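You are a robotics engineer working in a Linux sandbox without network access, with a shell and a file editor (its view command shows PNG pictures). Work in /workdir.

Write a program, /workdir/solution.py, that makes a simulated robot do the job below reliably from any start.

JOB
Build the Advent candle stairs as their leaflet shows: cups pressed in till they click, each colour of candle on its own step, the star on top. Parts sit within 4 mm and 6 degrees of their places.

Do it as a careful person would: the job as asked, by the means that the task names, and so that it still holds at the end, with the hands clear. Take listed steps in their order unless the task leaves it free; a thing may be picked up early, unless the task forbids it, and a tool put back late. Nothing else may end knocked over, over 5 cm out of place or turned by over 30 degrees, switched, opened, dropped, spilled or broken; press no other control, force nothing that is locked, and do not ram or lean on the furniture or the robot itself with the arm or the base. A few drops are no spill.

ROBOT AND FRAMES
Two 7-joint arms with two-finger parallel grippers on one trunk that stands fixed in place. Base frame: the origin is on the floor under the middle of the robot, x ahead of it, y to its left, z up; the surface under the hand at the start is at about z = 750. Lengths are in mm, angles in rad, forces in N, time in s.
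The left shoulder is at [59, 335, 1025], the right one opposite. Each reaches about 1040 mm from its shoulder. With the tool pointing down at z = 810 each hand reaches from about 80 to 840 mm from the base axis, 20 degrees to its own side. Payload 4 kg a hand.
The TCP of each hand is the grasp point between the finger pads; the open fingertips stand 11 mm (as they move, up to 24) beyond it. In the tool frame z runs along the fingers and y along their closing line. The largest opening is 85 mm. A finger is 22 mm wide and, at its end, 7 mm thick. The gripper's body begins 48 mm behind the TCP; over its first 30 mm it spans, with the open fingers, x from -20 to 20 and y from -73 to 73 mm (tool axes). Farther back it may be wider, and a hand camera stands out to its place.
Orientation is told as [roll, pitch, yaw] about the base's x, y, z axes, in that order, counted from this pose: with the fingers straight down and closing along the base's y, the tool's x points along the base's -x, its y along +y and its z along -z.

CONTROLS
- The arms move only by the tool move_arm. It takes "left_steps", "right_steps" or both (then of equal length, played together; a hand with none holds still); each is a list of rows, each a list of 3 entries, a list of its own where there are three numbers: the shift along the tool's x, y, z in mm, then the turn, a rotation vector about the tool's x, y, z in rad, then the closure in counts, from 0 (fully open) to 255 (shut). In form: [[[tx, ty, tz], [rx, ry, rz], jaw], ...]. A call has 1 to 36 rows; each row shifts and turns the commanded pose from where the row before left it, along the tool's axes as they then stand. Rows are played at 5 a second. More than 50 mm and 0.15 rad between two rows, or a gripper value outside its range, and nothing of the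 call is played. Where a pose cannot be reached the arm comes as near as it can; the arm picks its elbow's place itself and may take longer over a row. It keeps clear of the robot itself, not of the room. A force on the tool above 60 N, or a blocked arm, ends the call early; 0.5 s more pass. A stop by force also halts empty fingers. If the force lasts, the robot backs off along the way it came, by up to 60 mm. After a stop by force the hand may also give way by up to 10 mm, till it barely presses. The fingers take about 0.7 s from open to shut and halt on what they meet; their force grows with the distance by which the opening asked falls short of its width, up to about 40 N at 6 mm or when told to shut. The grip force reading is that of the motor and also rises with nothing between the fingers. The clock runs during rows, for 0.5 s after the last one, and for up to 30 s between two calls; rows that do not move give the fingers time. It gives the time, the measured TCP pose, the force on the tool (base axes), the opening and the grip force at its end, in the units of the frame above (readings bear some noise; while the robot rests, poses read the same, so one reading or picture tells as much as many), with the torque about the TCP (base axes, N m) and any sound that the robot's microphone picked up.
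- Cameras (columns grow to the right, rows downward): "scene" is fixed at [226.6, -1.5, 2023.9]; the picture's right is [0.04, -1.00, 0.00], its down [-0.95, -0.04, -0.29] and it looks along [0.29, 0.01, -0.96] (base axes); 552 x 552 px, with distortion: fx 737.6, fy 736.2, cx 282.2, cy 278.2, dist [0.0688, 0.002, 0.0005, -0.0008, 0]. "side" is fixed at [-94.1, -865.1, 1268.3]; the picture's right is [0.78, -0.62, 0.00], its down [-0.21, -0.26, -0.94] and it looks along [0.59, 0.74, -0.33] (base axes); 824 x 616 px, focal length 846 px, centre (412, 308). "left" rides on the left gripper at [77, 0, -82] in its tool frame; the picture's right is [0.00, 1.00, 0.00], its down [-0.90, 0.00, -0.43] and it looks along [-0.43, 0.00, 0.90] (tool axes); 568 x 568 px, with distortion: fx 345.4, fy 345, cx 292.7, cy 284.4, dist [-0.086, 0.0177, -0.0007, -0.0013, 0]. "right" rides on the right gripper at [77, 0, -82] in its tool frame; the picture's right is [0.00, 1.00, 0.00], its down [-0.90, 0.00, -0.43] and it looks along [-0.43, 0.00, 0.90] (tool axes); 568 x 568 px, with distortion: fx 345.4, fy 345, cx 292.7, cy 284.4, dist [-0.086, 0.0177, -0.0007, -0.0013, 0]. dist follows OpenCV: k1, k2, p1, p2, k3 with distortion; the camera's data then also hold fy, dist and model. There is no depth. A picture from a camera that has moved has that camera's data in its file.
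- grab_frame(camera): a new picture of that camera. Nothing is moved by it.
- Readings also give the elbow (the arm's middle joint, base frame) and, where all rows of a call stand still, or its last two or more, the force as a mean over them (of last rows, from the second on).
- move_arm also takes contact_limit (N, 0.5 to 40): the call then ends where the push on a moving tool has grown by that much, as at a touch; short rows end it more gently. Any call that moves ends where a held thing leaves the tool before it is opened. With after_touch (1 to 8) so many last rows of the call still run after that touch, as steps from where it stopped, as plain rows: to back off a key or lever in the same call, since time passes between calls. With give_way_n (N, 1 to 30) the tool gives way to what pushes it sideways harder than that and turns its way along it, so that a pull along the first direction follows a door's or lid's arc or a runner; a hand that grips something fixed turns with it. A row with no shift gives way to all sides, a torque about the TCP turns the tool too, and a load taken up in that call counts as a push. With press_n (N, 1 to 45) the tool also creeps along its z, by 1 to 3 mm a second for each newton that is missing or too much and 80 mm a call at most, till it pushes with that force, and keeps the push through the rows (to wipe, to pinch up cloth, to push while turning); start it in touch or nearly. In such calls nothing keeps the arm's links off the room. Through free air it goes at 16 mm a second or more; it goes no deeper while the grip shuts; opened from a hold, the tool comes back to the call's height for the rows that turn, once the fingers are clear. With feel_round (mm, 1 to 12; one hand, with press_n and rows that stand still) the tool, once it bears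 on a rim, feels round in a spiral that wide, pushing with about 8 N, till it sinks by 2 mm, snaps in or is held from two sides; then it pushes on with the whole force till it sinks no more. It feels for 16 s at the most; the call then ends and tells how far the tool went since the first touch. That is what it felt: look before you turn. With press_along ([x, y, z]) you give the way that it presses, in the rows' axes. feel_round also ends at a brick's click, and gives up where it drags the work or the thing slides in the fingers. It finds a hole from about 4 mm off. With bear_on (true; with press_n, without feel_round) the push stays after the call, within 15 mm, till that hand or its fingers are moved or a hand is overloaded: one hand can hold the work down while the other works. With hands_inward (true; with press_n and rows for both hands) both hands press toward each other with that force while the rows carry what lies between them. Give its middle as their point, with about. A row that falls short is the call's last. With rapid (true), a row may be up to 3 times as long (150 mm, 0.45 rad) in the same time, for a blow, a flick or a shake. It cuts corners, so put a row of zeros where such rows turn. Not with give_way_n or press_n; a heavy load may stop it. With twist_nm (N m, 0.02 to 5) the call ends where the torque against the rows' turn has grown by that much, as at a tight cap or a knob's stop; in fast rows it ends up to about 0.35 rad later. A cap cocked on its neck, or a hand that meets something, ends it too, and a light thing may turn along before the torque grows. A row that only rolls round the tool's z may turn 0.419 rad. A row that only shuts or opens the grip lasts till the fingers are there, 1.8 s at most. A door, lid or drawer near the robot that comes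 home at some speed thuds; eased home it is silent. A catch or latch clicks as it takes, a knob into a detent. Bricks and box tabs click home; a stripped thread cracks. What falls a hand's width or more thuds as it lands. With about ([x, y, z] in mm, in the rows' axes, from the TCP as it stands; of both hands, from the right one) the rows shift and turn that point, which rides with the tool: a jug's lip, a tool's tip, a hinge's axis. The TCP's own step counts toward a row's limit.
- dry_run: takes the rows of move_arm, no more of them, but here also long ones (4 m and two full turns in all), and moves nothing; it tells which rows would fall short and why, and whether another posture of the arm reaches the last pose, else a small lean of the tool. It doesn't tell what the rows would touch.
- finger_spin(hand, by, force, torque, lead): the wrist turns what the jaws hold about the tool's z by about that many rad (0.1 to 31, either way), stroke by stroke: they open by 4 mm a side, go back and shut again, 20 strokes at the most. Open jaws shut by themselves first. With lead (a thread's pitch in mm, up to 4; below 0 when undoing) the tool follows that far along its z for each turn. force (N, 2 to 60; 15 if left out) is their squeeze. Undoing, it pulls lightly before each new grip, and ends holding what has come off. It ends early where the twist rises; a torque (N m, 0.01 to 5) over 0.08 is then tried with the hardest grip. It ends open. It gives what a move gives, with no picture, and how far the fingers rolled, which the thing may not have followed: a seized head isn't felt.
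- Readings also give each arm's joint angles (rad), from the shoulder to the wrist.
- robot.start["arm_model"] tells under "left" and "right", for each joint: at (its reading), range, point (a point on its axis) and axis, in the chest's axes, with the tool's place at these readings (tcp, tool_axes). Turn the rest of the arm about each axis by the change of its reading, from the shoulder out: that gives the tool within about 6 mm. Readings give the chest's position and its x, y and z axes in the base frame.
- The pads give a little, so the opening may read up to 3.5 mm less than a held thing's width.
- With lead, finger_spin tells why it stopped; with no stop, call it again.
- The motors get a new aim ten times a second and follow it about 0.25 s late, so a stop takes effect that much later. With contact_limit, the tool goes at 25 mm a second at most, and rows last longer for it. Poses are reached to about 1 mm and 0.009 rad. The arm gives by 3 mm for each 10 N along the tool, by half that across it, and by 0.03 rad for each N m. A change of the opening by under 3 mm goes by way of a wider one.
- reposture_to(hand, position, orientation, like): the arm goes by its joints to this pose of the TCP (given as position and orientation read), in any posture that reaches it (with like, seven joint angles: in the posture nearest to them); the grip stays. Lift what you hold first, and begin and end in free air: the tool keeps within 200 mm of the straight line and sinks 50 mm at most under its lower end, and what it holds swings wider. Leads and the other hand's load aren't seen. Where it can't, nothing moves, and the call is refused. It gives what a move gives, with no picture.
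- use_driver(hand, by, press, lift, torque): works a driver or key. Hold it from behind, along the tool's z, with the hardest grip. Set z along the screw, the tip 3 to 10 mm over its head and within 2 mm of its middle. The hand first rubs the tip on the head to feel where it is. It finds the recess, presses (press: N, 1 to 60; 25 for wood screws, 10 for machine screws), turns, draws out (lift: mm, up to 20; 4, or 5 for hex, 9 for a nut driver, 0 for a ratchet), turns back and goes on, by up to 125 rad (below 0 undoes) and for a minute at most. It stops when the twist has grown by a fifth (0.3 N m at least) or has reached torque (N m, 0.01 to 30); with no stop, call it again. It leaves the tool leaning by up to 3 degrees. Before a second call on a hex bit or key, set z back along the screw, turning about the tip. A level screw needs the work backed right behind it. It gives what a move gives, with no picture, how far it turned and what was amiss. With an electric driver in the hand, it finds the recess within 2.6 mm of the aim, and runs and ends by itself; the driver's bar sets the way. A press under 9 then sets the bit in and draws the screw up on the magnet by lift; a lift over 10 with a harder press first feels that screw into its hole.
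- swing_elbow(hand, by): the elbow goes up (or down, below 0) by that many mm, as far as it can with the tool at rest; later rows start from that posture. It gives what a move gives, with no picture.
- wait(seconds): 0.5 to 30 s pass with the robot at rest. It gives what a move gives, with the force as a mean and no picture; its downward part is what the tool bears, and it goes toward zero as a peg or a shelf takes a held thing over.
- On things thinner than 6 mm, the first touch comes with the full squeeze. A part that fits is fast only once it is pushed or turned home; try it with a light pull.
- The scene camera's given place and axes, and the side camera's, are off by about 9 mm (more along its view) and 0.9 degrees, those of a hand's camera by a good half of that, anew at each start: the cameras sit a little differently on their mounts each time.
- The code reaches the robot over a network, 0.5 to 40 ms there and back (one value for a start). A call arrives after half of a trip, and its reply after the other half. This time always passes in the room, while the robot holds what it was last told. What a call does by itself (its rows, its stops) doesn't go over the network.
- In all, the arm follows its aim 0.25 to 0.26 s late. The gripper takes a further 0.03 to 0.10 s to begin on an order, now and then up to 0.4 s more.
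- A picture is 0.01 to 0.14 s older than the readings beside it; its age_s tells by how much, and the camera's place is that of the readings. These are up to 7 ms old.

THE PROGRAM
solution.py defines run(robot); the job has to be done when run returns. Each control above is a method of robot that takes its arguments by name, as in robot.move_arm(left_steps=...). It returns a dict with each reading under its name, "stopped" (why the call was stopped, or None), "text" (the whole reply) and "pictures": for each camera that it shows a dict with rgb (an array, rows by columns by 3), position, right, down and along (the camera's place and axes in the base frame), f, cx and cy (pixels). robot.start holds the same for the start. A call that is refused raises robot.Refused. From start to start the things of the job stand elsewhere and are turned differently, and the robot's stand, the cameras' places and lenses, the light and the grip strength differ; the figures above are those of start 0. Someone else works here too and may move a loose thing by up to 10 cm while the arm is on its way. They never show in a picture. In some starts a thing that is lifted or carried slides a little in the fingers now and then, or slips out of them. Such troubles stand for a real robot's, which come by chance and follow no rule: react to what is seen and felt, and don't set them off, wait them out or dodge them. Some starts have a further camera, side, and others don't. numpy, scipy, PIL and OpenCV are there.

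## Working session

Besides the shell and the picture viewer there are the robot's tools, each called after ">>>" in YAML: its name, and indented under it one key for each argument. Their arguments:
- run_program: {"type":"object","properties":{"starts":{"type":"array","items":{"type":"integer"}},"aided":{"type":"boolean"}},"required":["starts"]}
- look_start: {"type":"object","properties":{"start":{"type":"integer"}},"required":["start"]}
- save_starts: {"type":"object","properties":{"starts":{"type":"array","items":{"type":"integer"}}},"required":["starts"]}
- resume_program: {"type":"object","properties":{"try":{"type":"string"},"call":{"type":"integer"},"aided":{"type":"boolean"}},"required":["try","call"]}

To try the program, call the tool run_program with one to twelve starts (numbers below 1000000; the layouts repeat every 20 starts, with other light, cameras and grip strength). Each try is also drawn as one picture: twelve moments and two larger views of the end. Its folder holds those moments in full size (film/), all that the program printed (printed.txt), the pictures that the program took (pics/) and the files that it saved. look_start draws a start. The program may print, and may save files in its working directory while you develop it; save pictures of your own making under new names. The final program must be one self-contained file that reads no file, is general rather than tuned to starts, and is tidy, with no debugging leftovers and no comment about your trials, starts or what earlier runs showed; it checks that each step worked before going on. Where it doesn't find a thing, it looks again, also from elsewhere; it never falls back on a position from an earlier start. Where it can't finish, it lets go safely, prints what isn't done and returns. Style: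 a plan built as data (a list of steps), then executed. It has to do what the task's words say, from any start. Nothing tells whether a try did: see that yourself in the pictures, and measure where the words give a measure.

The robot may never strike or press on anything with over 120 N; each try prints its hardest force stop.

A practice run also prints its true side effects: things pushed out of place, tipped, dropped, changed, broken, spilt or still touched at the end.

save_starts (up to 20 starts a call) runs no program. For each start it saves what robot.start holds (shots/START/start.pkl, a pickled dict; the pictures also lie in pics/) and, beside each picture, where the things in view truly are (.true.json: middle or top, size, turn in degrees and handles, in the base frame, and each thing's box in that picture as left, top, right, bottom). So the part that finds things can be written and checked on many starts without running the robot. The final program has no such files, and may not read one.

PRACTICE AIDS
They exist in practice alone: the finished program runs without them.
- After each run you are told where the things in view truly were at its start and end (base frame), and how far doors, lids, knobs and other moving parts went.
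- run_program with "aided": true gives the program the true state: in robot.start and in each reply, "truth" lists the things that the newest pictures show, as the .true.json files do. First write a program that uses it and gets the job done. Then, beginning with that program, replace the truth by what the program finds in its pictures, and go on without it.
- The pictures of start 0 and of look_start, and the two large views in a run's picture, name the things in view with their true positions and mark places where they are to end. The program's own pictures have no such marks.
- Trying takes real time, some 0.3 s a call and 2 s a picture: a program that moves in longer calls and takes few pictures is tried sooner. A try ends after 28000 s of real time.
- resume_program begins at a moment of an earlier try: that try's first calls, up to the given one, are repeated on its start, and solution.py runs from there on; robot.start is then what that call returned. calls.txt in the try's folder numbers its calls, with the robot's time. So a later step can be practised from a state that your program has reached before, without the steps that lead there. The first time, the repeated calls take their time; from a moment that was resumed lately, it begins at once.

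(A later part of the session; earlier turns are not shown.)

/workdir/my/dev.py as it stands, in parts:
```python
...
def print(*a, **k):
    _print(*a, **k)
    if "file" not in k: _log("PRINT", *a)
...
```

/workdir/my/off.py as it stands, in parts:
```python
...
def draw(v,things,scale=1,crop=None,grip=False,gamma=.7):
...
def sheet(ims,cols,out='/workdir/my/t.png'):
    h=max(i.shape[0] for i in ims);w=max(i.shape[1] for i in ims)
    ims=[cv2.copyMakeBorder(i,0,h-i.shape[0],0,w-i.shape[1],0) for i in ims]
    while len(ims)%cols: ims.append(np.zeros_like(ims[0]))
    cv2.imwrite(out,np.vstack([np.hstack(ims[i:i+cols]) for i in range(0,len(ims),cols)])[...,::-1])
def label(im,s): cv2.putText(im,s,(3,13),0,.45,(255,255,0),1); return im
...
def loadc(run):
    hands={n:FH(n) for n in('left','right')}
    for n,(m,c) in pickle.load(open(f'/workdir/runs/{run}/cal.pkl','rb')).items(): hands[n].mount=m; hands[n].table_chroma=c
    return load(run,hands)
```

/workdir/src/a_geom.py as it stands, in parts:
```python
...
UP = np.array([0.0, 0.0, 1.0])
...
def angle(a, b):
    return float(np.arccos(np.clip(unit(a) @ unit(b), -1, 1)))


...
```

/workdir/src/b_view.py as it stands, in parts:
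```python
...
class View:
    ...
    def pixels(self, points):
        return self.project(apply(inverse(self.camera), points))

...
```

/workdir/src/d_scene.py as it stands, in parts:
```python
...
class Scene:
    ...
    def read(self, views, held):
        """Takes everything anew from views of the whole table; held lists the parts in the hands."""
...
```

```bash
cd /workdir; awk '/^\[ 373/,/^\[ 420/' runs/012_start68/log.txt | cut -c1-260; awk '/^\[ 604/,/^\[ 650/' runs/012_start68/log.txt | cut -c1-260;  echo; awk '/^\[1199/,/^\[1230/' runs/012_start63/log.txt | cut -c1-260; echo; awk '/^\[1022/,/^\[1093/' runs/012_start73/log.txt | cut -c1-260 | head -40
```

```text
[ 373.0] READ 6 views to #37 cpu 30.6 leaflets 2 {'holder': ([603.0, 45.0], 0.72), 'star block': ([554.0, -169.0], 0.65), 'candle block': ([615.0, 310.0], 0.72), 'cup block': ([410.0, 70.0], 0.78)}
[ 373.0]      cup ('holder', 0) t0 0.56; cup ('holder', 1) t0 0.51; yellow ('star block', 0) t1 0.70; star ('star block', 0) t1 0.60; blue ('candle block', 0) t1 0.76; red ('candle block', 1) t1 0.76; green ('candle block', 2) t1 0.70; cup [490.  81. 768.] t0 
[ 373.0] PLAN cup at [412.65 211.78 767.73] tilt 107 -> [408.   265.16 753.86] left cost 34.6 w26/44 h28 lean -90 yaw -2.88->-1.57 cpu 84.2
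[ 408.5]   again #38 cup d[ 0.2  -0.32  0.  ] ev 0.63 err [ 0.83 -0.49 -0.27] tilt 107.1/106 cpu 0.2
[ 414.3]    feel 5.0 stop=True left [-0.67 -0.07 -6.91] F[-0.4, -0.9, 0.0] w43.5 
[ 414.3] PRINT cup on step 3: the hand met something on its way to the cup
[ 448.2] READ 6 views to #44 cpu 32.1 leaflets 2 {'holder': ([603.0, 45.0], 0.73), 'star block': ([554.0, -169.0], 0.67), 'candle block': ([615.0, 310.0], 0.72), 'cup block': ([410.0, 69.0], 0.8)}
[ 448.2]      cup ('holder', 0) t0 0.55; cup ('holder', 1) t0 0.50; yellow ('star block', 0) t1 0.72; star ('star block', 0) t1 0.63; blue ('candle block', 0) t1 0.71; red ('candle block', 1) t1 0.70; green ('candle block', 2) t1 0.75; cup [490.  81. 768.] t0 
[ 448.2] PLAN cup at [412.81 211.71 767.73] tilt 107 -> [408.   265.16 753.86] left cost 35.4 w26/44 h28 lean -90 yaw -2.89->-1.57 cpu 82.0
[ 483.7]   again #45 cup d[-0.23 -0.09  0.  ] ev 0.65 err [ 0.6  -0.46 -0.27] tilt 107.1/106 cpu 0.3
[ 489.5]    feel 5.0 stop=True left [-0.52 -1.51 -6.81] F[-0.1, 0.7, -0.8] w44.1 
[ 489.5] PRINT cup on step 3: the hand met something on its way to the cup
[ 524.2] READ 6 views to #51 cpu 24.9 leaflets 2 {'holder': ([603.0, 45.0], 0.72), 'star block': ([554.0, -170.0], 0.73), 'candle block': ([615.0, 310.0], 0.73), 'cup block': ([410.0, 70.0], 0.71)}
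[ 524.2]      cup ('holder', 0) t0 0.55; cup ('holder', 1) t0 0.55; yellow ('star block', 0) t1 0.71; star ('star block', 0) t1 0.63; blue ('candle block', 0) t1 0.74; red ('candle block', 1) t1 0.72; green ('candle block', 2) t1 0.73; cup [413. 212. 768.] t10
[ 524.2] PLAN cup at [412.71 211.55 767.73] tilt 107 -> [398.69 242.69 753.86] right cost 37.7 w26/44 h28 lean -90 yaw -2.88->0.79 cpu 87.4
[ 560.0]   again #52 cup d[-0.56  0.48  0.  ] ev 0.60 err [ 0.17 -0.07 -0.27] tilt 107.1/106 cpu 0.3
[ 565.9]    feel 5.0 stop=True left [ 1.49  0.75 -7.01] F[0.4, -1.0, 2.0] w44.4 
[ 565.9] PRINT cup on step 3: the hand met something on its way to the cup
[ 604.3] READ 6 views to #58 cpu 24.9 leaflets 2 {'holder': ([603.0, 45.0], 0.73), 'star block': ([554.0, -170.0], 0.66), 'candle block': ([615.0, 310.0], 0.73), 'cup block': ([410.0, 69.0], 0.77)}
[ 604.3]      cup ('holder', 0) t0 0.56; cup ('holder', 1) t0 0.50; yellow ('star block', 0) t0 0.68; star ('star block', 0) t1 0.60; blue ('candle block', 0) t1 0.76; red ('candle block', 1) t1 0.75; green ('candle block', 2) t1 0.70; cup [490.  81. 768.] t0 
[ 604.3] PLAN cup at [412.55 211.59 767.73] tilt 107 -> ('cup block', 'cup', 3) right cost 44.2 w26/34 h29 lean 82 yaw 0.25->2.88 cpu 3.6
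[ 639.8]   again #59 cup d[-0.21  0.91  0.  ] ev 0.62 err [ 0.43  0.19 -0.27] tilt 107.1/106 cpu 0.2
[ 645.9]    feel 5.0 stop=True left [-3.12  2.16 -8.21] F[-0.8, 0.7, 1.1] w35.2 
[ 645.9] PRINT cup on step 3: the hand met something on its way to the cup
[ 678.9] READ 6 views to #65 cpu 32.9 leaflets 2 {'holder': ([603.0, 45.0], 0.73), 'star block': ([554.0, -169.0], 0.67), 'candle block': ([615.0, 310.0], 0.71), 'cup block': ([410.0, 69.0], 0.79)}
[ 678.9]      cup ('holder', 0) t0 0.54; cup ('holder', 1) t0 0.51; yellow ('star block', 0) t1 0.67; star ('star block', 0) t1 0.62; blue ('candle block', 0) t1 0.72; red ('candle block', 1) t1 0.70; green ('candle block', 2) t1 0.74; cup [490.  81. 768.] t0 
[ 678.9] PLAN cup at [490.3  81.1 768. ] tilt 0 -> ('holder', 'cup', 2) left cost 8.9 w26/44 h27 lean 7 yaw 2.09->2.16 cpu 126.0
[ 713.1]   again #66 cup d[ 0.51 -0.19  0.  ] ev 0.59 err [ 0.81 -1.09  0.  ] tilt 0.0/0 cpu 0.2
[ 718.6]    feel 5.0 stop=False left [ 0.1  -0.35 -2.25] F[-0.3, 0.7, 0.3] w44.4 
[ 718.6]   again #67 cup d[-0.36  0.32  0.  ] ev 0.68 err [ 0.45 -0.77  0.  ] tilt 0.0/0 cpu 0.3
[ 720.8]    settle [-0.49  0.2   0.26]
[ 722.5]    fingers 0.4 25.2 26.4
[ 727.3]   load #68 d[-0.21  0.39 -0.41] r[ 0.   -0.37  0.  ] sup 0.60 err [-0.39 -0.72  0.69] tilt 0.1/0 | seat d[-0.17 -0.18  0.  ] sup 0.76 cpu 0.6
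[ 731.9]    feel 5.0 stop=False left [1.47 0.23 1.31] F[0.2, 0.6, -0.7] w25.2 bottom [601.3   44.37 802.69]
[ 731.9]   load #69 d[0. 0. 0.] r[0. 0. 0.] sup 0.41 err [ 0.36 -0.67 -0.31] tilt 0.2/0 | seat d[ 0.45 -0.09  0.  ] sup 0.66 cpu 0.5
[ 735.2]    settle [ 0.17 -0.33  0.01]
[ 737.2]    feel 4.0 stop=True left [ 0.4  -0.1  -8.19] F[-0.6, 0.4, -0.6] w25.2 bottom [602.8   44.87 794.19]
[ 737.2]    move_arm ['heard: snap']
[ 740.3]    feel 16.0 stop=True left [  0.2    0.   -16.89] F[-0.7, 0.8, -1.3] w25.2 bottom [602.87  44.75 786.1 ]
[ 741.8]    fingers 36 36.5 0.2
[ 744.0]   again #70 cup d[-0.2   0.2   0.02] ev 0.63 err [ 0.19 -0.47  0.02] tilt 0.3/0 cpu 0.6
[ 744.0] PLAN none for cup at [414.62 208.42 767.73] cpu 80.4
[ 782.3]    feel 5.0 stop=False left [ 0.67 -0.28  1.39] F[-0.5, 0.4, -0.7] w0.0 
[ 784.1]    settle [-0.03  0.22  0.39]
[ 786.3]    feel 5.0 stop=False left [ 0.14 -1.41  0.29] F[0.6, -0.2, 0.1] w0.0 
[ 786.3] PLAN shoved cpu 15.6
[ 819.4] READ 6 views to #76 cpu 14.4 leaflets 2 {'holder': ([603.0, 45.0], 0.72), 'star block': ([554.0, -170.0], 0.74), 'candle block': ([614.0, 310.0], 0.72), 'cup block': ([410.0, 69.0], 0.73)}
[ 819.4]      cup ('holder', 0) t0 0.56; cup ('holder', 1) t0 0.54; cup ('holder', 2) t0 0.54; yellow ('star block', 0) t1 0.71; star ('star block', 0) t1 0.63; blue ('candle block', 0) t1 0.73; red ('candle block', 1) t1 0.72; green ('candle block', 2) t1 0.7
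[ 819.4] PLAN cup at [404.21 221.05 767.73] tilt 107 -> ('holder', 'cup', 3) right cost 25.1 w26/44 h31 lean -60 yaw -2.70->-0.72 cpu 1.5
[ 845.5]   again #77 cup d[-1.04  0.81  0.  ] ev 0.58 err [-0.84 -0.12  0.73] tilt 107.1/106 cpu 0.2
[ 851.6]    feel 5.0 stop=False left [ 0.64 -0.04 -1.21] F[0.1, 0.1, 0.1] w44.4 
[ 851.6]   again #78 cup d[ 0.59 -0.48  0.  ] ev 0.51 err [-0.27 -0.57  0.73] tilt 107.1/106 cpu 0.2
[ 854.6]    settle [-0.29  0.25 -0.45]
[ 856.4]    fingers 0.4 25.0 26.0
[ 863.1] DROP cup at [583.94  40.12 919.31] step 6/7
[ 864.6]    fingers 32 31.5 0.0
[ 866.3] PRINT cup on step 4: the cup has slipped out of the right hand
[ 902.9] READ 6 views to #84 cpu 19.4 leaflets 2 {'holder': ([603.0, 45.0], 0.72), 'star block': ([554.0, -169.0], 0.66), 'candle block': ([615.0, 310.0], 0.71), 'cup block': ([410.0, 68.0], 0.76)}
[ 902.9]      cup ('holder', 0) t0 0.56; cup ('holder', 1) t0 0.51; cup ('holder', 2) t0 0.50; yellow ('star block', 0) t0 0.69; star ('star block', 0) t1 0.62; blue ('candle block', 0) t1 0.76; red ('candle block', 1) t1 0.75; green ('candle block', 2) t1 0.7
[ 953.0] READ 14 views to #92 cpu 32.6 leaflets 2 {'holder': ([603.0, 45.0], 0.73), 'star block': ([553.0, -170.0], 0.67), 'candle block': ([614.0, 310.0], 0.72), 'cup block': ([410.0, 68.0], 0.75)}
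[ 953.0]      cup ('holder', 0) t0 0.60; cup ('holder', 1) t0 0.54; cup ('holder', 2) t0 0.54; yellow ('star block', 0) t1 0.66; star ('star block', 0) t0 0.61; blue ('candle block', 0) t0 0.77; red ('candle block', 1) t0 0.72; green ('candle block', 2) t0 0.7
[1001.2] PLAN cup at [453.8   29.35 768.13] tilt 28 -> ('holder', 'cup', 3) left cost 17.2 w26/44 h27 lean 7 yaw -0.05->1.64 cpu 1.8
[1017.8]   again #97 cup d[-0.32  0.13  0.  ] ev 0.62 err [-0.52 -0.53  0.13] tilt 27.6/28 cpu 0.2
[1023.2]    feel 5.0 stop=False left [-0.07 -1.91 -2.33] F[-0.5, -0.4, 0.1] w43.7 
[1023.2]   again #98 cup d[0.29 0.51 0.  ] ev 0.59 err [-0.24 -0.17  0.13] tilt 27.6/28 cpu 0.2
[1027.1]    settle [0.45 0.13 0.63]
[1028.6]    fingers 0.4 25.3 25.6
[1035.7]   load #99 d[-0.13 -0.23 -0.21] r[-0.03  0.2  -0.  ] sup 0.28 err [0.43 0.25 1.01] tilt 0.2/0 | seat d[-0.05 -0.32  0.  ] sup 0.73 cpu 0.3
[1048.7] MEASURE #101 d[ 0.16 -0.01  1.14] r[0.   0.07 0.  ] sup 0.45 err [0.11 0.06 0.12] tilt 7.3/7 cpu 1.1
[1051.8]   load #102 d[0. 0. 0.] r[-0. -0. -0.] sup 0.23 err [0.65 0.5  0.2 ] tilt 0.2/0 | seat d[-0.1   0.08  0.  ] sup 0.72 cpu 0.4
[1055.6]    feel 5.0 stop=False left [0.91 0.53 2.2 ] F[0.0, 0.1, -0.8] w25.3 bottom [617.44  -1.65 813.8 ]
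[1055.6]   load #103 d[0. 0. 0.] r[-0. -0. -0.] sup 0.28 err [ 0.45  0.4  -0.2 ] tilt 0.2/0 | seat d[0.23 0.04 0.  ] sup 0.71 cpu 0.4
[1058.8]    settle [0.24 0.08 0.01]
[1060.8]    feel 4.0 stop=True left [-0.5  -0.7  -8.09] F[-0.4, 0.4, -0.4] w25.3 bottom [618.86  -0.26 806.09]
[1060.8]    move_arm ['heard: snap']
[1064.1]    feel 16.0 stop=True left [  0.3   -0.2  -16.99] F[0.4, 1.2, 0.7] w25.3 bottom [618.56  -0.14 798.19]
[1065.7]    fingers 36 36.5 0.1
[1067.8]   again #104 cup d[-0.13  0.16  0.02] ev 0.63 err [ 0.42 -1.02  0.02] tilt 0.7/1 cpu 0.3
[1067.8] PLAN red at [614.11 309.33 807.6 ] tilt 0 -> ('holder', 'candle', 0) left cost 7.5 w20/36 h70 lean 7 yaw 3.03->2.95 cpu 4.3
[1076.2]   again #105 candle d[ 0.13 -0.39 -0.02] ev 0.65 err [ 0.41 -0.94 -0.42] tilt 0.5/0 cpu 0.2
[1079.9]    feel 5.0 stop=False left [ 1.11 -1.35 -0.  ] F[-0.5, 0.2, 0.8] w36.5 
[1079.9]   again #106 candle d[-0.81  0.88 -0.06] ev 0.72 err [-0.4  -0.41 -0.48] tilt 0.1/0 cpu 0.2
[1081.9]    settle [0.12 0.22 0.36]
[1083.7]    fingers 0.4 19.2 25.3
[1088.8]   load #107 d[-0.45  0.26 -0.03] r[ 0.38 -0.23  0.01] sup 0.63 err [-0.47 -0.32 -0.81] tilt 0.2/0 | seat d[-0.39 -0.2   0.  ] sup 0.75 cpu 0.4
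[1093.2]    feel 5.0 stop=False left [1.11 1.99 0.81] F[0.0, 0.6, -0.8] w19.2 bottom [570.87 133.41 803.2 ]
[1093.2]   load #108 d[0. 0. 0.] r[0. 0. 0.] sup 0.48 err [-0.3  -0.64 -0.8 ] tilt 0.2/0 | seat d[ 0.51 -0.    0.  ] sup 0.80 cpu 0.4
[1094.5]    settle [ 0.22 -0.43 -0.49]
[1096.5]    feel 4.0 stop=True left [  0.4    0.2  -16.39] F[0.0, -0.1, -0.3] w19.2 bottom [571.62 135.55 794.39]
[1100.2]    feel 8.0 stop=True left [ 0.2  -0.2  -9.79] F[-1.0, 0.9, 0.5] w19.2 bottom [571.76 135.53 777.39]
[1101.7]    fingers 30 30.3 0.1
[1103.8]   again #109 candle d[-0.6   0.09 -0.04] ev 0.67 err [ 0.15 -0.81 -0.05] tilt 0.6/0 cpu 0.3
[1112.3] PLAN yellow at [ 592.84 -163.46  808.26] tilt 1 -> ('holder', 'candle', 1) right cost 8.9 w20/36 h70 lean 15 yaw -2.19->-2.03 cpu 4.1
[1116.1]   again #110 candle d[-0.73  0.69 -0.01] ev 0.51 err [-0.68 -0.53  0.25] tilt 0.8/0 cpu 0.2
[1120.7]    feel 5.0 stop=False left [-0.52 -0.13 -1.87] F[0.5, -0.8, 0.3] w36.4 
[1120.7]   again #111 candle d[-0.73  0.07 -0.04] ev 0.68 err [-0.87 -0.86  0.21] tilt 0.3/0 cpu 0.1
[1121.7]    settle [-0.07 -0.12  0.78]
[1123.5]    fingers 0.4 19.2 25.6
[1128.9]   load #112 d[-0.18 -0.1   0.06] r[-0.12 -0.25 -0.01] sup 0.59 err [-0.41 -0.34  0.71] tilt 0.1/1 | seat d[-0.42  0.39  0.  ] sup 0.82 cpu 0.4
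[1133.6]    feel 5.0 stop=False left [ 0.06  1.65 -0.52] F[-0.3, -0.6, -0.1] w19.2 bottom [586.86  88.27 816.51]
[1133.6]   load #113 d[0. 0. 0.] r[0. 0. 0.] sup 0.52 err [-0.21 -0.64  0.51] tilt 0.1/1 | seat d[ 0.36 -0.02  0.  ] sup 0.79 cpu 0.3
[1134.9]    settle [-0.18 -0.14  0.09]
[1138.8]    feel 4.0 stop=False left [ 0.4  -0.5  -1.61] F[-0.8, -0.7, 2.4] w19.2 bottom [586.9   90.53 791.61]
[1140.6]    feel 8.0 stop=True left [ -0.5    0.   -11.21] F[-0.1, 0.5, 1.0] w19.2 bottom [587.3   90.67 790.81]
[1142.1]    fingers 30 30.3 0.0
[1144.2]   again #114 candle d[ 0.06  0.03 -0.01] ev 0.61 err [-0.42 -0.74 -0.01] tilt 0.5/0 cpu 0.2
[1152.2] PLAN green at [562.69 329.61 807.42] tilt 0 -> ('holder', 'candle', 2) left cost 7.7 w20/36 h70 lean 7 yaw 2.51->2.42 cpu 2.8
[1155.5]   again #115 candle d[-0.53  0.09 -0.02] ev 0.67 err [-0.33 -0.17 -0.61] tilt 0.8/0 cpu 0.1
[1160.6]    feel 5.0 stop=False left [ 0.82 -1.12 -0.18] F[-0.1, 0.6, -0.5] w36.6 
[1160.6]   again #116 candle d[-0.24  0.73 -0.05] ev 0.81 err [-0.72  0.16 -0.66] tilt 0.8/0 cpu 0.2
[1161.7]    settle [-0.24  0.47 -0.13]
[1163.4]    fingers 0.4 19.1 25.5
[1169.5]   load #117 d[ 1.37 -0.03  0.23] r[0.38 0.93 0.01] sup 0.66 err [-0.31  0.34 -1.01] tilt 1.0/1 | seat d[ 0.31 -0.55  0.  ] sup 0.77 cpu 0.3
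[1173.9]    feel 5.0 stop=False left [ 0.83 -2.08 -0.29] F[-0.6, -0.6, -0.2] w19.1 bottom [602.06  46.07 828.29]
[1173.9]   load #118 d[0. 0. 0.] r[0. 0. 0.] sup 0.56 err [-0.88  0.17 -0.71] tilt 0.1/0 | seat d[0.01 0.07 0.  ] sup 0.75 cpu 0.3
[1175.2]    settle [-0.37 -0.34 -0.49]
[1177.3]    feel 4.0 stop=True left [  0.4   -0.3  -15.99] F[-0.9, -0.7, 0.2] w19.1 bottom [602.75  44.85 817.99]
[1181.1]    feel 8.0 stop=True left [ 0.2   0.2  -9.39] F[0.0, 0.7, 0.2] w19.1 bottom [603.02  44.84 800.99]
[1182.6]    fingers 30 30.3 0.1
[1184.7]   again #119 candle d[ 1.08  0.65 -0.01] ev 0.72 err [ 0.88 -0.58 -0.02] tilt 0.6/0 cpu 0.2
[1184.7] PLAN blue at [664.87 289.16 807.86] tilt 0 -> ('holder', 'candle', 3) left cost 8.8 w20/36 h70 lean 7 yaw 2.51->2.42 cpu 3.0
[1190.5]   again #120 candle d[-0.2   0.04 -0.01] ev 0.60 err [-0.11 -0.85 -0.15] tilt 0.7/0 cpu 0.1
[1196.6]    feel 5.0 stop=False left [ 0.25 -0.39 -6.82] F[-0.3, -0.1, 0.7] w36.4 
[1196.6]   again #121 candle d[-0.19  1.45 -0.06] ev 0.78 err [ 0.06  0.23 -0.22] tilt 1.3/0 cpu 0.2
[1199.5]    settle [ 0.41 -0.12  0.52]
[1201.2]    fingers 0.4 19.0 26.2
[1205.0] DROP blue at [654.18 217.79 977.78] step 2/5
[1205.0]    move_arm ['heard: thud']
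[1206.5]    fingers 26 26.1 0.1
[1208.0] PRINT blue candle on step 4: the candle has slipped out of the left hand
[1241.4] READ 6 views to #127 cpu 13.7 leaflets 2 {'holder': ([603.0, 45.0], 0.71), 'star block': ([554.0, -169.0], 0.65), 'candle block': ([615.0, 310.0], 0.73), 'cup block': ([410.0, 68.0], 0.78)}
[1241.4]      cup ('holder', 0) t0 0.53; cup ('holder', 1) t0 0.57; cup ('holder', 2) t0 0.53; cup ('holder', 3) t0 0.44; red ('holder', 0) t1 0.73; yellow ('holder', 1) t1 0.76; green ('holder', 2) t1 0.75; star ('star block', 0) t1 0.61; blue [655. 218. 800.
[1241.4] PLAN blue at [654.75 217.72 800.  ] tilt 0 -> ('holder', 'candle', 3) left cost 9.0 w20/36 h70 lean 15 yaw 2.36->1.90 cpu 3.4
[1263.0]   again #128 candle d[ 0.36 -0.5   0.  ] ev 0.60 err [ 0.11 -0.78  0.  ] tilt 0.0/0 cpu 0.1
[1268.7]    feel 5.0 stop=False left [-1.05 -0.33  0.27] F[-0.4, 0.6, -0.1] w35.5 
[1268.7]   again #129 candle d[-0.2   0.44  0.  ] ev 0.64 err [-0.09 -0.34  0.  ] tilt 0.0/0 cpu 0.1
[1272.6]    settle [-0.48  0.89  0.27]
[1274.3]    fingers 0.4 19.6 26.1
[1279.9]   load #130 d[-0.05 -0.08  0.04] r[ 0.26 -0.13  0.02] sup 0.58 err [ 0.    0.42 -0.05] tilt 0.3/0 | seat d[-0.15 -0.04  0.  ] sup 0.71 cpu 0.3
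[1284.4]    feel 5.0 stop=False left [ 1.74  2.05 -1.55] F[0.0, -1.1, -0.6] w19.6 bottom [616.37  -2.54 841.55]
[1284.4]   load #131 d[0. 0. 0.] r[0. 0. 0.] sup 0.40 err [-0.5   0.28 -0.45] tilt 0.3/0 | seat d[ 0.25 -0.35  0.  ] sup 0.67 cpu 0.4
[1287.6]    settle [ 0.19 -0.07 -0.15]
[1289.6]    feel 4.0 stop=True left [ -0.3   -0.6  -16.65] F[-0.4, -0.3, -0.6] w19.6 bottom [618.67  -0.44 830.65]
< truncated lines 144-224 >
...s 36 36.5 0.1
[1067.8]   again #104 cup d[-0.13  0.16  0.02] ev 0.63 err [ 0.42 -1.02  0.02] tilt 0.7/1 cpu 0.3
[1067.8] PLAN red at [614.11 309.33 807.6 ] tilt 0 -> ('holder', 'candle', 0) left cost 7.5 w20/36 h70 lean 7 yaw 3.03->2.95 cpu 4.3
[1076.2]   again #105 candle d[ 0.13 -0.39 -0.02] ev 0.65 err [ 0.41 -0.94 -0.42] tilt 0.5/0 cpu 0.2
[1079.9]    feel 5.0 stop=False left [ 1.11 -1.35 -0.  ] F[-0.5, 0.2, 0.8] w36.5 
[1079.9]   again #106 candle d[-0.81  0.88 -0.06] ev 0.72 err [-0.4  -0.41 -0.48] tilt 0.1/0 cpu 0.2
[1081.9]    settle [0.12 0.22 0.36]
[1083.7]    fingers 0.4 19.2 25.3
[1088.8]   load #107 d[-0.45  0.26 -0.03] r[ 0.38 -0.23  0.01] sup 0.63 err [-0.47 -0.32 -0.81] tilt 0.2/0 | seat d[-0.39 -0.2   0.  ] sup 0.75 cpu 0.4
[1093.2]    feel 5.0 stop=False left [1.11 1.99 0.81] F[0.0, 0.6, -0.8] w19.2 bottom [570.87 133.41 803.2 ]
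[1093.2]   load #108 d[0. 0. 0.] r[0. 0. 0.] sup 0.48 err [-0.3  -0.64 -0.8 ] tilt 0.2/0 | seat d[ 0.51 -0.    0.  ] sup 0.80 cpu 0.4
[1094.5]    settle [ 0.22 -0.43 -0.49]
[1096.5]    feel 4.0 stop=True left [  0.4    0.2  -16.39] F[0.0, -0.1, -0.3] w19.2 bottom [571.62 135.55 794.39]
[1100.2]    feel 8.0 stop=True left [ 0.2  -0.2  -9.79] F[-1.0, 0.9, 0.5] w19.2 bottom [571.76 135.53 777.39]
[1101.7]    fingers 30 30.3 0.1
[1103.8]   again #109 candle d[-0.6   0.09 -0.04] ev 0.67 err [ 0.15 -0.81 -0.05] tilt 0.6/0 cpu 0.3
[1112.3] PLAN yellow at [ 592.84 -163.46  808.26] tilt 1 -> ('holder', 'candle', 1) right cost 8.9 w20/36 h70 lean 15 yaw -2.19->-2.03 cpu 4.1
[1116.1]   again #110 candle d[-0.73  0.69 -0.01] ev 0.51 err [-0.68 -0.53  0.25] tilt 0.8/0 cpu 0.2
[1120.7]    feel 5.0 stop=False left [-0.52 -0.13 -1.87] F[0.5, -0.8, 0.3] w36.4 
[1120.7]   again #111 candle d[-0.73  0.07 -0.04] ev 0.68 err [-0.87 -0.86  0.21] tilt 0.3/0 cpu 0.1
[1121.7]    settle [-0.07 -0.12  0.78]
[1123.5]    fingers 0.4 19.2 25.6
[1128.9]   load #112 d[-0.18 -0.1   0.06] r[-0.12 -0.25 -0.01] sup 0.59 err [-0.41 -0.34  0.71] tilt 0.1/1 | seat d[-0.42  0.39  0.  ] sup 0.82 cpu 0.4
[1133.6]    feel 5.0 stop=False left [ 0.06  1.65 -0.52] F[-0.3, -0.6, -0.1] w19.2 bottom [586.86  88.27 816.51]
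[1133.6]   load #113 d[0. 0. 0.] r[0. 0. 0.] sup 0.52 err [-0.21 -0.64  0.51] tilt 0.1/1 | seat d[ 0.36 -0.02  0.  ] sup 0.79 cpu 0.3
[1134.9]    settle [-0.18 -0.14  0.09]
[1138.8]    feel 4.0 stop=False left [ 0.4  -0.5  -1.61] F[-0.8, -0.7, 2.4] w19.2 bottom [586.9   90.53 791.61]
[1140.6]    feel 8.0 stop=True left [ -0.5    0.   -11.21] F[-0.1, 0.5, 1.0] w19.2 bottom [587.3   90.67 790.81]
[1142.1]    fingers 30 30.3 0.0
[1144.2]   again #114 candle d[ 0.06  0.03 -0.01] ev 0.61 err [-0.42 -0.74 -0.01] tilt 0.5/0 cpu 0.2
[1152.2] PLAN green at [562.69 329.61 807.42] tilt 0 -> ('holder', 'candle', 2) left cost 7.7 w20/36 h70 lean 7 yaw 2.51->2.42 cpu 2.8
[1155.5]   again #115 candle d[-0.53  0.09 -0.02] ev 0.67 err [-0.33 -0.17 -0.61] tilt 0.8/0 cpu 0.1
[1160.6]    feel 5.0 stop=False left [ 0.82 -1.12 -0.18] F[-0.1, 0.6, -0.5] w36.6 
[1160.6]   again #116 candle d[-0.24  0.73 -0.05] ev 0.81 err [-0.72  0.16 -0.66] tilt 0.8/0 cpu 0.2
[1161.7]    settle [-0.24  0.47 -0.13]
[1163.4]    fingers 0.4 19.1 25.5
[1169.5]   load #117 d[ 1.37 -0.03  0.23] r[0.38 0.93 0.01] sup 0.66 err [-0.31  0.34 -1.01] tilt 1.0/1 | seat d[ 0.31 -0.55  0.  ] sup 0.77 cpu 0.3
[1173.9]    feel 5.0 stop=False left [ 0.83 -2.08 -0.29] F[-0.6, -0.6, -0.2] w19.1 bottom [602.06  46.07 828.29]
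[1173.9]   load #118 d[0. 0. 0.] r[0. 0. 0.] sup 0.56 err [-0.88  0.17 -0.71] tilt 0.1/0 | seat d[0.01 0.07 0.  ] sup 0.75 cpu 0.3
[1175.2]    settle [-0.37 -0.34 -0.49]
[1177.3]    feel 4.0 stop=True left [  0.4   -0.3  -15.99] F[-0.9, -0.7, 0.2] w19.1 bottom [602.75  44.85 817.99]
[1181.1]    feel 8.0 stop=True left [ 0.2   0.2  -9.39] F[0.0, 0.7, 0.2] w19.1 bottom [603.02  44.84 800.99]
[1182.6]    fingers 30 30.3 0.1
[1184.7]   again #119 candle d[ 1.08  0.65 -0.01] ev 0.72 err [ 0.88 -0.58 -0.02] tilt 0.6/0 cpu 0.2
[1184.7] PLAN blue at [664.87 289.16 807.86] tilt 0 -> ('holder', 'candle', 3) left cost 8.8 w20/36 h70 lean 7 yaw 2.51->2.42 cpu 3.0
[1190.5]   again #120 candle d[-0.2   0.04 -0.01] ev 0.60 err [-0.11 -0.85 -0.15] tilt 0.7/0 cpu 0.1
[1196.6]    feel 5.0 stop=False left [ 0.25 -0.39 -6.82] F[-0.3, -0.1, 0.7] w36.4 
[1196.6]   again #121 candle d[-0.19  1.45 -0.06] ev 0.78 err [ 0.06  0.23 -0.22] tilt 1.3/0 cpu 0.2
[1199.5]    settle [ 0.41 -0.12  0.52]
[1201.2]    fingers 0.4 19.0 26.2
[1205.0] DROP blue at [654.18 217.79 977.78] step 2/5
[1205.0]    move_arm ['heard: thud']
[1206.5]    fingers 26 26.1 0.1
[1208.0] PRINT blue candle on step 4: the candle has slipped out of the left hand
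[1241.4] READ 6 views to #127 cpu 13.7 leaflets 2 {'holder': ([603.0, 45.0], 0.71), 'star block': ([554.0, -169.0], 0.65), 'candle block': ([615.0, 310.0], 0.73), 'cup block': ([410.0, 68.0], 0.78)}
[1241.4]      cup ('holder', 0) t0 0.53; cup ('holder', 1) t0 0.57; cup ('holder', 2) t0 0.53; cup ('holder', 3) t0 0.44; red ('holder', 0) t1 0.73; yellow ('holder', 1) t1 0.76; green ('holder', 2) t1 0.75; star ('star block', 0) t1 0.61; blue [655. 218. 800.
[1241.4] PLAN blue at [654.75 217.72 800.  ] tilt 0 -> ('holder', 'candle', 3) left cost 9.0 w20/36 h70 lean 15 yaw 2.36->1.90 cpu 3.4
[1263.0]   again #128 candle d[ 0.36 -0.5   0.  ] ev 0.60 err [ 0.11 -0.78  0.  ] tilt 0.0/0 cpu 0.1
[1268.7]    feel 5.0 stop=False left [-1.05 -0.33  0.27] F[-0.4, 0.6, -0.1] w35.5 
[1268.7]   again #129 candle d[-0.2   0.44  0.  ] ev 0.64 err [-0.09 -0.34  0.  ] tilt 0.0/0 cpu 0.1
[1272.6]    settle [-0.48  0.89  0.27]
[1274.3]    fingers 0.4 19.6 26.1
[1279.9]   load #130 d[-0.05 -0.08  0.04] r[ 0.26 -0.13  0.02] sup 0.58 err [ 0.    0.42 -0.05] tilt 0.3/0 | seat d[-0.15 -0.04  0.  ] sup 0.71 cpu 0.3
[1284.4]    feel 5.0 stop=False left [ 1.74  2.05 -1.55] F[0.0, -1.1, -0.6] w19.6 bottom [616.37  -2.54 841.55]
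[1284.4]   load #131 d[0. 0. 0.] r[0. 0. 0.] sup 0.40 err [-0.5   0.28 -0.45] tilt 0.3/0 | seat d[ 0.25 -0.35  0.  ] sup 0.67 cpu 0.4
[1287.6]    settle [ 0.19 -0.07 -0.15]
[1289.6]    feel 4.0 stop=True left [ -0.3   -0.6  -16.65] F[-0.4, -0.3, -0.6] w19.6 bottom [618.67  -0.44 830.65]
[1293.5]    feel 8.0 stop=True left [  0.4    0.6  -10.35] F[0.1, 1.3, 0.5] w19.6 bottom [618.6   -1.32 813.95]
[1295.1]    fingers 30 30.6 0.1
[1297.2]   again #132 candle d[ 0.01  0.43 -0.03] ev 0.62 err [-0.49 -0.11 -0.03] tilt 0.5/1 cpu 0.3
[1303.0] PLAN star at [ 513.99 -175.93  808.4 ] tilt 1 -> ('holder', 'star', 4) right cost 9.7 w12/30 h68 lean -7 yaw 1.74->1.90 cpu 1.0
[1309.2]   again #133 star d[-0.97  0.31 -0.01] ev 0.61 err [-0.73 -0.46  0.39] tilt 0.6/0 cpu 0.2
[1315.0]    feel 5.0 stop=False left [0.51 0.46 0.13] F[-0.7, -0.5, -1.3] w30.5 
[1315.0]   again #134 star d[-0.17 -0.81 -0.03] ev 0.56 err [-0.58 -0.71  0.36] tilt 0.9/0 cpu 0.1
[1316.0]    settle [-0.19 -0.26  0.01]
[1317.7]    fingers 0.4 11.8 26.2
[1337.8] MEASURE #136 d[-1.23  0.08  1.04] r[-0.03 -0.58 -0.02] sup 0.60 err [-0.14 -0.55 -0.73] tilt 7.0/7 cpu 0.9
[1344.8]   load #137 d[0. 0. 0.] r[0. 0. 0.] sup 0.53 err [-0.95 -0.07 -0.61] tilt 0.3/1 | seat d[-0.55  0.69  0.  ] sup 0.69 cpu 0.3
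[1350.3]    feel 5.0 stop=False left [0.43 0.09 0.01] F[0.7, 0.0, -0.1] w11.8 bottom [632.57 -45.55 827.99]
[1350.3]   load #138 d[0. 0. 0.] r[0. 0. 0.] sup 0.54 err [-0.25  0.26 -0.01] tilt 0.3/1 | seat d[ 0.17 -0.    0.  ] sup 0.62 cpu 0.3
[1354.3]    settle [ 0.46  0.14 -0.18]
[1357.7]    feel 4.0 stop=False left [-0.9  -0.3   0.52] F[-1.0, 0.7, 2.3] w11.8 bottom [633.86 -45.47 805.49]
[1359.3]    feel 8.0 stop=True left [  0.   -0.1 -10.4] F[-0.4, 0.5, 1.8] w11.8 bottom [633.91 -45.51 805.48]
[1360.9]    fingers 22 21.5 0.0
[1363.2]   again #139 star d[-0.22 -0.1   0.  ] ev 0.75 err [-0.69 -0.02  0.  ] tilt 0.2/0 cpu 0.3
[1398.3] READ 6 views to #145 cpu 4.3 leaflets 2 {'holder': ([603.0, 45.0], 0.7), 'star block': ([554.0, -170.0], 0.66), 'candle block': ([615.0, 310.0], 0.74), 'cup block': ([410.0, 68.0], 0.72)}
[1398.3]      cup ('holder', 0) t0 0.55; cup ('holder', 1) t0 0.61; cup ('holder', 2) t0 0.54; cup ('holder', 3) t0 0.47; red ('holder', 0) t0 0.70; yellow ('holder', 1) t1 0.77; green ('holder', 2) t1 0.70; blue ('holder', 3) t1 0.63; star ('holder', 4) t0 0.
[1398.3] PRINT The candle stairs are built.
[1398.3] END

[1199.9] READ 6 views to #123 cpu 18.2 leaflets 2 {'holder': ([482.0, 87.0], 0.76), 'star block': ([443.0, -131.0], 0.73), 'candle block': ([367.0, 273.0], 0.72), 'cup block': ([360.0, 70.0], 0.77)}
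[1199.9]      cup ('holder', 0) t0 0.64; cup ('holder', 1) t0 0.67; cup ('holder', 2) t0 0.63; cup ('holder', 3) t0 0.53; red ('holder', 0) t1 0.73; yellow ('holder', 1) t1 0.71; green ('holder', 2) t1 0.71; blue ('holder', 3) t0 0.72; star [515.  -7. 828.] t9
[1199.9] PLAN star at [514.65  -7.27 828.  ] tilt 90 -> ('holder', 'star', 4) right cost 37.5 w12/30 h68 lean 75 yaw -3.01->-1.46 cpu 0.3
[1224.5] PRINT star on step 5: the star is not where it was seen
[1258.9] READ 6 views to #130 cpu 18.9 leaflets 2 {'holder': ([482.0, 87.0], 0.69), 'star block': ([443.0, -131.0], 0.69), 'candle block': ([367.0, 273.0], 0.8), 'cup block': ([360.0, 70.0], 0.75)}
[1258.9]      cup ('holder', 0) t0 0.61; cup ('holder', 1) t0 0.68; cup ('holder', 2) t0 0.66; cup ('holder', 3) t0 0.59; red ('holder', 0) t1 0.74; yellow ('holder', 1) t0 0.74; green ('holder', 2) t1 0.73; blue ('holder', 3) t0 0.74
[1309.0] READ 14 views to #138 cpu 23.8 leaflets 2 {'holder': ([481.0, 87.0], 0.69), 'star block': ([443.0, -132.0], 0.68), 'candle block': ([367.0, 273.0], 0.75), 'cup block': ([360.0, 70.0], 0.74)}
[1309.0]      cup ('holder', 0) t0 0.63; cup ('holder', 1) t0 0.69; cup ('holder', 2) t0 0.65; cup ('holder', 3) t0 0.60; red ('holder', 0) t0 0.74; yellow ('holder', 1) t0 0.74; green ('holder', 2) t1 0.72; blue ('holder', 3) t1 0.73
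[1354.7] PLAN star at [514.47  -6.83 828.7 ] tilt 90 -> ('holder', 'star', 4) right cost 38.2 w12/30 h68 lean -75 yaw 0.11->1.68 cpu 1.4
[1394.5] PRINT star on step 5: the star is not where it was seen
[1434.6] READ 6 views to #149 cpu 29.8 leaflets 2 {'holder': ([481.0, 87.0], 0.71), 'star block': ([443.0, -132.0], 0.66), 'candle block': ([366.0, 273.0], 0.76), 'cup block': ([360.0, 70.0], 0.87)}
[1434.6]      cup ('holder', 0) t0 0.58; cup ('holder', 1) t0 0.65; cup ('holder', 2) t0 0.65; cup ('holder', 3) t0 0.62; red ('holder', 0) t1 0.74; yellow ('holder', 1) t1 0.70; green ('holder', 2) t1 0.71; blue ('holder', 3) t0 0.75
[1495.7] READ 14 views to #157 cpu 40.3 leaflets 2 {'holder': ([481.0, 87.0], 0.71), 'star block': ([443.0, -132.0], 0.64), 'candle block': ([366.0, 273.0], 0.75), 'cup block': ([360.0, 70.0], 0.76)}
[1495.7]      cup ('holder', 0) t0 0.60; cup ('holder', 1) t0 0.66; cup ('holder', 2) t0 0.65; cup ('holder', 3) t0 0.62; red ('holder', 0) t1 0.72; yellow ('holder', 1) t1 0.73; green ('holder', 2) t1 0.71; blue ('holder', 3) t0 0.73
[1543.9] PLAN star at [514.42  -6.93 828.64] tilt 90 -> ('holder', 'star', 4) right cost 39.2 w12/30 h68 lean 75 yaw -3.03->-1.46 cpu 0.3
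[1571.3] PRINT star on step 5: the star is not where it was seen
[1611.2] READ 6 views to #168 cpu 17.9 leaflets 2 {'holder': ([482.0, 87.0], 0.71), 'star block': ([443.0, -131.0], 0.72), 'candle block': ([367.0, 273.0], 0.72), 'cup block': ([360.0, 70.0], 0.77)}
[1611.2]      cup ('holder', 0) t0 0.64; cup ('holder', 1) t0 0.67; cup ('holder', 2) t0 0.62; cup ('holder', 3) t0 0.51; red ('holder', 0) t1 0.72; yellow ('holder', 1) t1 0.73; green ('holder', 2) t1 0.70; blue ('holder', 3) t0 0.73
[1661.2] READ 14 views to #176 cpu 27.7 leaflets 2 {'holder': ([481.0, 87.0], 0.7), 'star block': ([443.0, -131.0], 0.71), 'candle block': ([367.0, 273.0], 0.74), 'cup block': ([360.0, 70.0], 0.77)}
[1661.2]      cup ('holder', 0) t0 0.66; cup ('holder', 1) t0 0.67; cup ('holder', 2) t0 0.64; cup ('holder', 3) t0 0.53; red ('holder', 0) t0 0.73; yellow ('holder', 1) t0 0.74; green ('holder', 2) t1 0.69; blue ('holder', 3) t0 0.70
[1714.9]   dry: left hand would fall short: row 6 (row 6: joint 4 at its end (1 is at the shoulder); short by 3.0 mm and 0.052 rad; no clear posture reaches the last pose from here; it does with the tool turned by [0.209, -0.157, 0.0] rad about t
[1762.2] PLAN star at [514.46  -6.93 828.75] tilt 90 -> ('holder', 'star', 4) right cost 39.4 w12/30 h68 lean -75 yaw 0.11->1.68 cpu 0.4
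[1799.4] PRINT star on step 5: the star is not where it was seen
[1799.4] Traceback (most recent call last):
  File "solution.py", line 1906, in run
    _run(_Robot(robot))
    ~~~~^^^^^^^^^^^^^^^
  File "solution.py", line 1815, in run
    finished = all(job.carry_out(step) for step in PLAN)
  File "solution.py", line 1815, in <genexpr>
    finished = all(job.carry_out(step) for step in PLAN)
                   ~~~~~~~~~~~~~^^^^^^
  File "solution.py", line 1792, in carry_out
    self.survey(step)
    ~~~~~~~~~~~^^^^^^
  File "solution.py", line 1835, in g
    if before: before(self, *a, **k)
               ~~~~~~^^^^^^^^^^^^^^^
  File "solution.py", line 1896, in _cap
    if j.count.count(step) > 6: raise RuntimeError('too many surveys')
                                ^^^^^^^^^^^^^^^^^^^^^^^^^^^^^^^^^^^^^^
RuntimeError: too many surveys

[1799.4] END

[1022.8] PLAN blue at [542.74 114.39 779.27] tilt 63 -> ('holder', 'candle', 3) left cost 29.9 w20/36 h40 lean -68 yaw -1.92->-0.30 cpu 2.8
[1053.4]   again #110 candle d[-0.7  -2.37  0.  ] ev 0.81 err [-0.18 -0.9  -0.73] tilt 62.7/63 cpu 0.3
[1061.0]    feel 5.0 stop=False left [-1.1  -0.13 -0.66] F[0.1, -0.2, -0.1] w36.7 
[1061.0]   again #111 candle d[-0.55  0.1   0.  ] ev 0.59 err [-0.38 -0.93 -0.73] tilt 62.7/63 cpu 0.2
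[1063.1]    settle [-0.26 -0.43  0.45]
[1064.8]    fingers 0.4 18.9 43.8
[1079.0] PRINT blue candle on step 4: the holder is no longer there
[1090.5] PRINT blue candle on step 4: it found no way there; nothing moved
[1091.2] PRINT blue candle on step 4: it found no way there; nothing moved
[1092.0] PRINT blue candle on step 4: it found no way there; nothing moved
[1092.7] PRINT blue candle on step 4: it found no way there; nothing moved
[1092.7] Traceback (most recent call last):
  File "solution.py", line 1906, in run
    _run(_Robot(robot))
    ~~~~^^^^^^^^^^^^^^^
  File "solution.py", line 1815, in run
    finished = all(job.carry_out(step) for step in PLAN)
  File "solution.py", line 1815, in <genexpr>
    finished = all(job.carry_out(step) for step in PLAN)
                   ~~~~~~~~~~~~~^^^^^^
  File "solution.py", line 1792, in carry_out
    self.survey(step)
    ~~~~~~~~~~~^^^^^^
  File "solution.py", line 1835, in g
    if before: before(self, *a, **k)
               ~~~~~~^^^^^^^^^^^^^^^
  File "solution.py", line 1896, in _cap
    if j.count.count(step) > 6: raise RuntimeError('too many surveys')
                                ^^^^^^^^^^^^^^^^^^^^^^^^^^^^^^^^^^^^^^
RuntimeError: too many surveys

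[1092.7] END
```

```bash
cd /workdir; cat > my/t.py <<'E'
exec(open('/workdir/my/off.py').read())
ims=[]
for run,tags in (('012_start68',['see_again']),('012_start63',['see_again']),('012_start73',['see_again','see_load'])):
    hands,V=loadc(run)
    L=[(i,round(float(np.degrees(angle(v.tool[:3,2],-UP)))),v.tag) for i,v in enumerate(V) if v.tag in tags and angle(v.tool[:3,2],-UP)>0.25]
    print(run,L)
E
python3 my/t.py
```

```text
012_start68 [(25, 32, 'see_again'), (26, 32, 'see_again'), (29, 14, 'see_again'), (38, 17, 'see_again'), (45, 17, 'see_again'), (52, 17, 'see_again'), (59, 24, 'see_again'), (77, 47, 'see_again'), (78, 47, 'see_again'), (97, 20, 'see_again'), (98, 20, 'see_again'), (110, 15, 'see_again'), (111, 15, 'see_again'), (114, 15, 'see_again'), (128, 15, 'see_again'), (129, 15, 'see_again'), (132, 15, 'see_again')]
012_start63 [(49, 36, 'see_again'), (50, 35, 'see_again'), (57, 24, 'see_again'), (58, 24, 'see_again'), (61, 22, 'see_again'), (98, 38, 'see_again'), (99, 37, 'see_again'), (104, 53, 'see_again'), (111, 30, 'see_again'), (112, 30, 'see_again'), (117, 60, 'see_again'), (124, 90, 'see_again'), (143, 89, 'see_again'), (162, 89, 'see_again'), (184, 89, 'see_again')]
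012_start73 [(20, 32, 'see_again'), (21, 32, 'see_again'), (22, 14, 'see_load'), (23, 14, 'see_load'), (25, 32, 'see_again'), (26, 32, 'see_again'), (33, 32, 'see_again'), (34, 32, 'see_again'), (35, 15, 'see_load'), (36, 15, 'see_load'), (37, 15, 'see_again'), (51, 24, 'see_again'), (52, 25, 'see_again'), (53, 22, 'see_load'), (54, 23, 'see_load'), (55, 23, 'see_again'), (112, 67, 'see_load')]
```

```bash
cd /workdir; cat > my/lr.sh <<'E'
#!/bin/bash
# run t0 t1
awk -v a=$2 -v b=$3 '/^\[/{t=substr($0,2,6)+0} t>=a&&t<=b' /workdir/runs/$1/log.txt | cut -c1-${4:-170} | head -${5:-40}
E
chmod +x my/lr.sh
cat > my/t.py <<'E'
exec(open('/workdir/my/off.py').read())
ims=[]
for run,idx in (('012_start68',[38,59]),('012_start63',[124,143]),('012_start73',[112])):
    hands,V=loadc(run)
    for i in idx: ims.append(label(cv2.resize(draw(V[i],[]),(440,440)),f'{run} {i}'))
    if run.endswith('68'):
        v=V[38]; c=v.pixels(np.array([412,211,767.])).round(); ims.append(draw(v,[],3.14,(c[0]-70,c[1]-70,c[0]+70,c[1]+70)))
        print([(t['name'],t['centre'],t['yaw']) for t in v.truth if np.linalg.norm(np.array(t['centre'][:2])-[412,211])<150])
sheet(ims,3)
E
python3 my/t.py
```

```text
[('candle cup', [412.0, 212.0, 768.0], -51.0), ('cup block', [410.0, 70.0, 761.0], -90.0)]
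```

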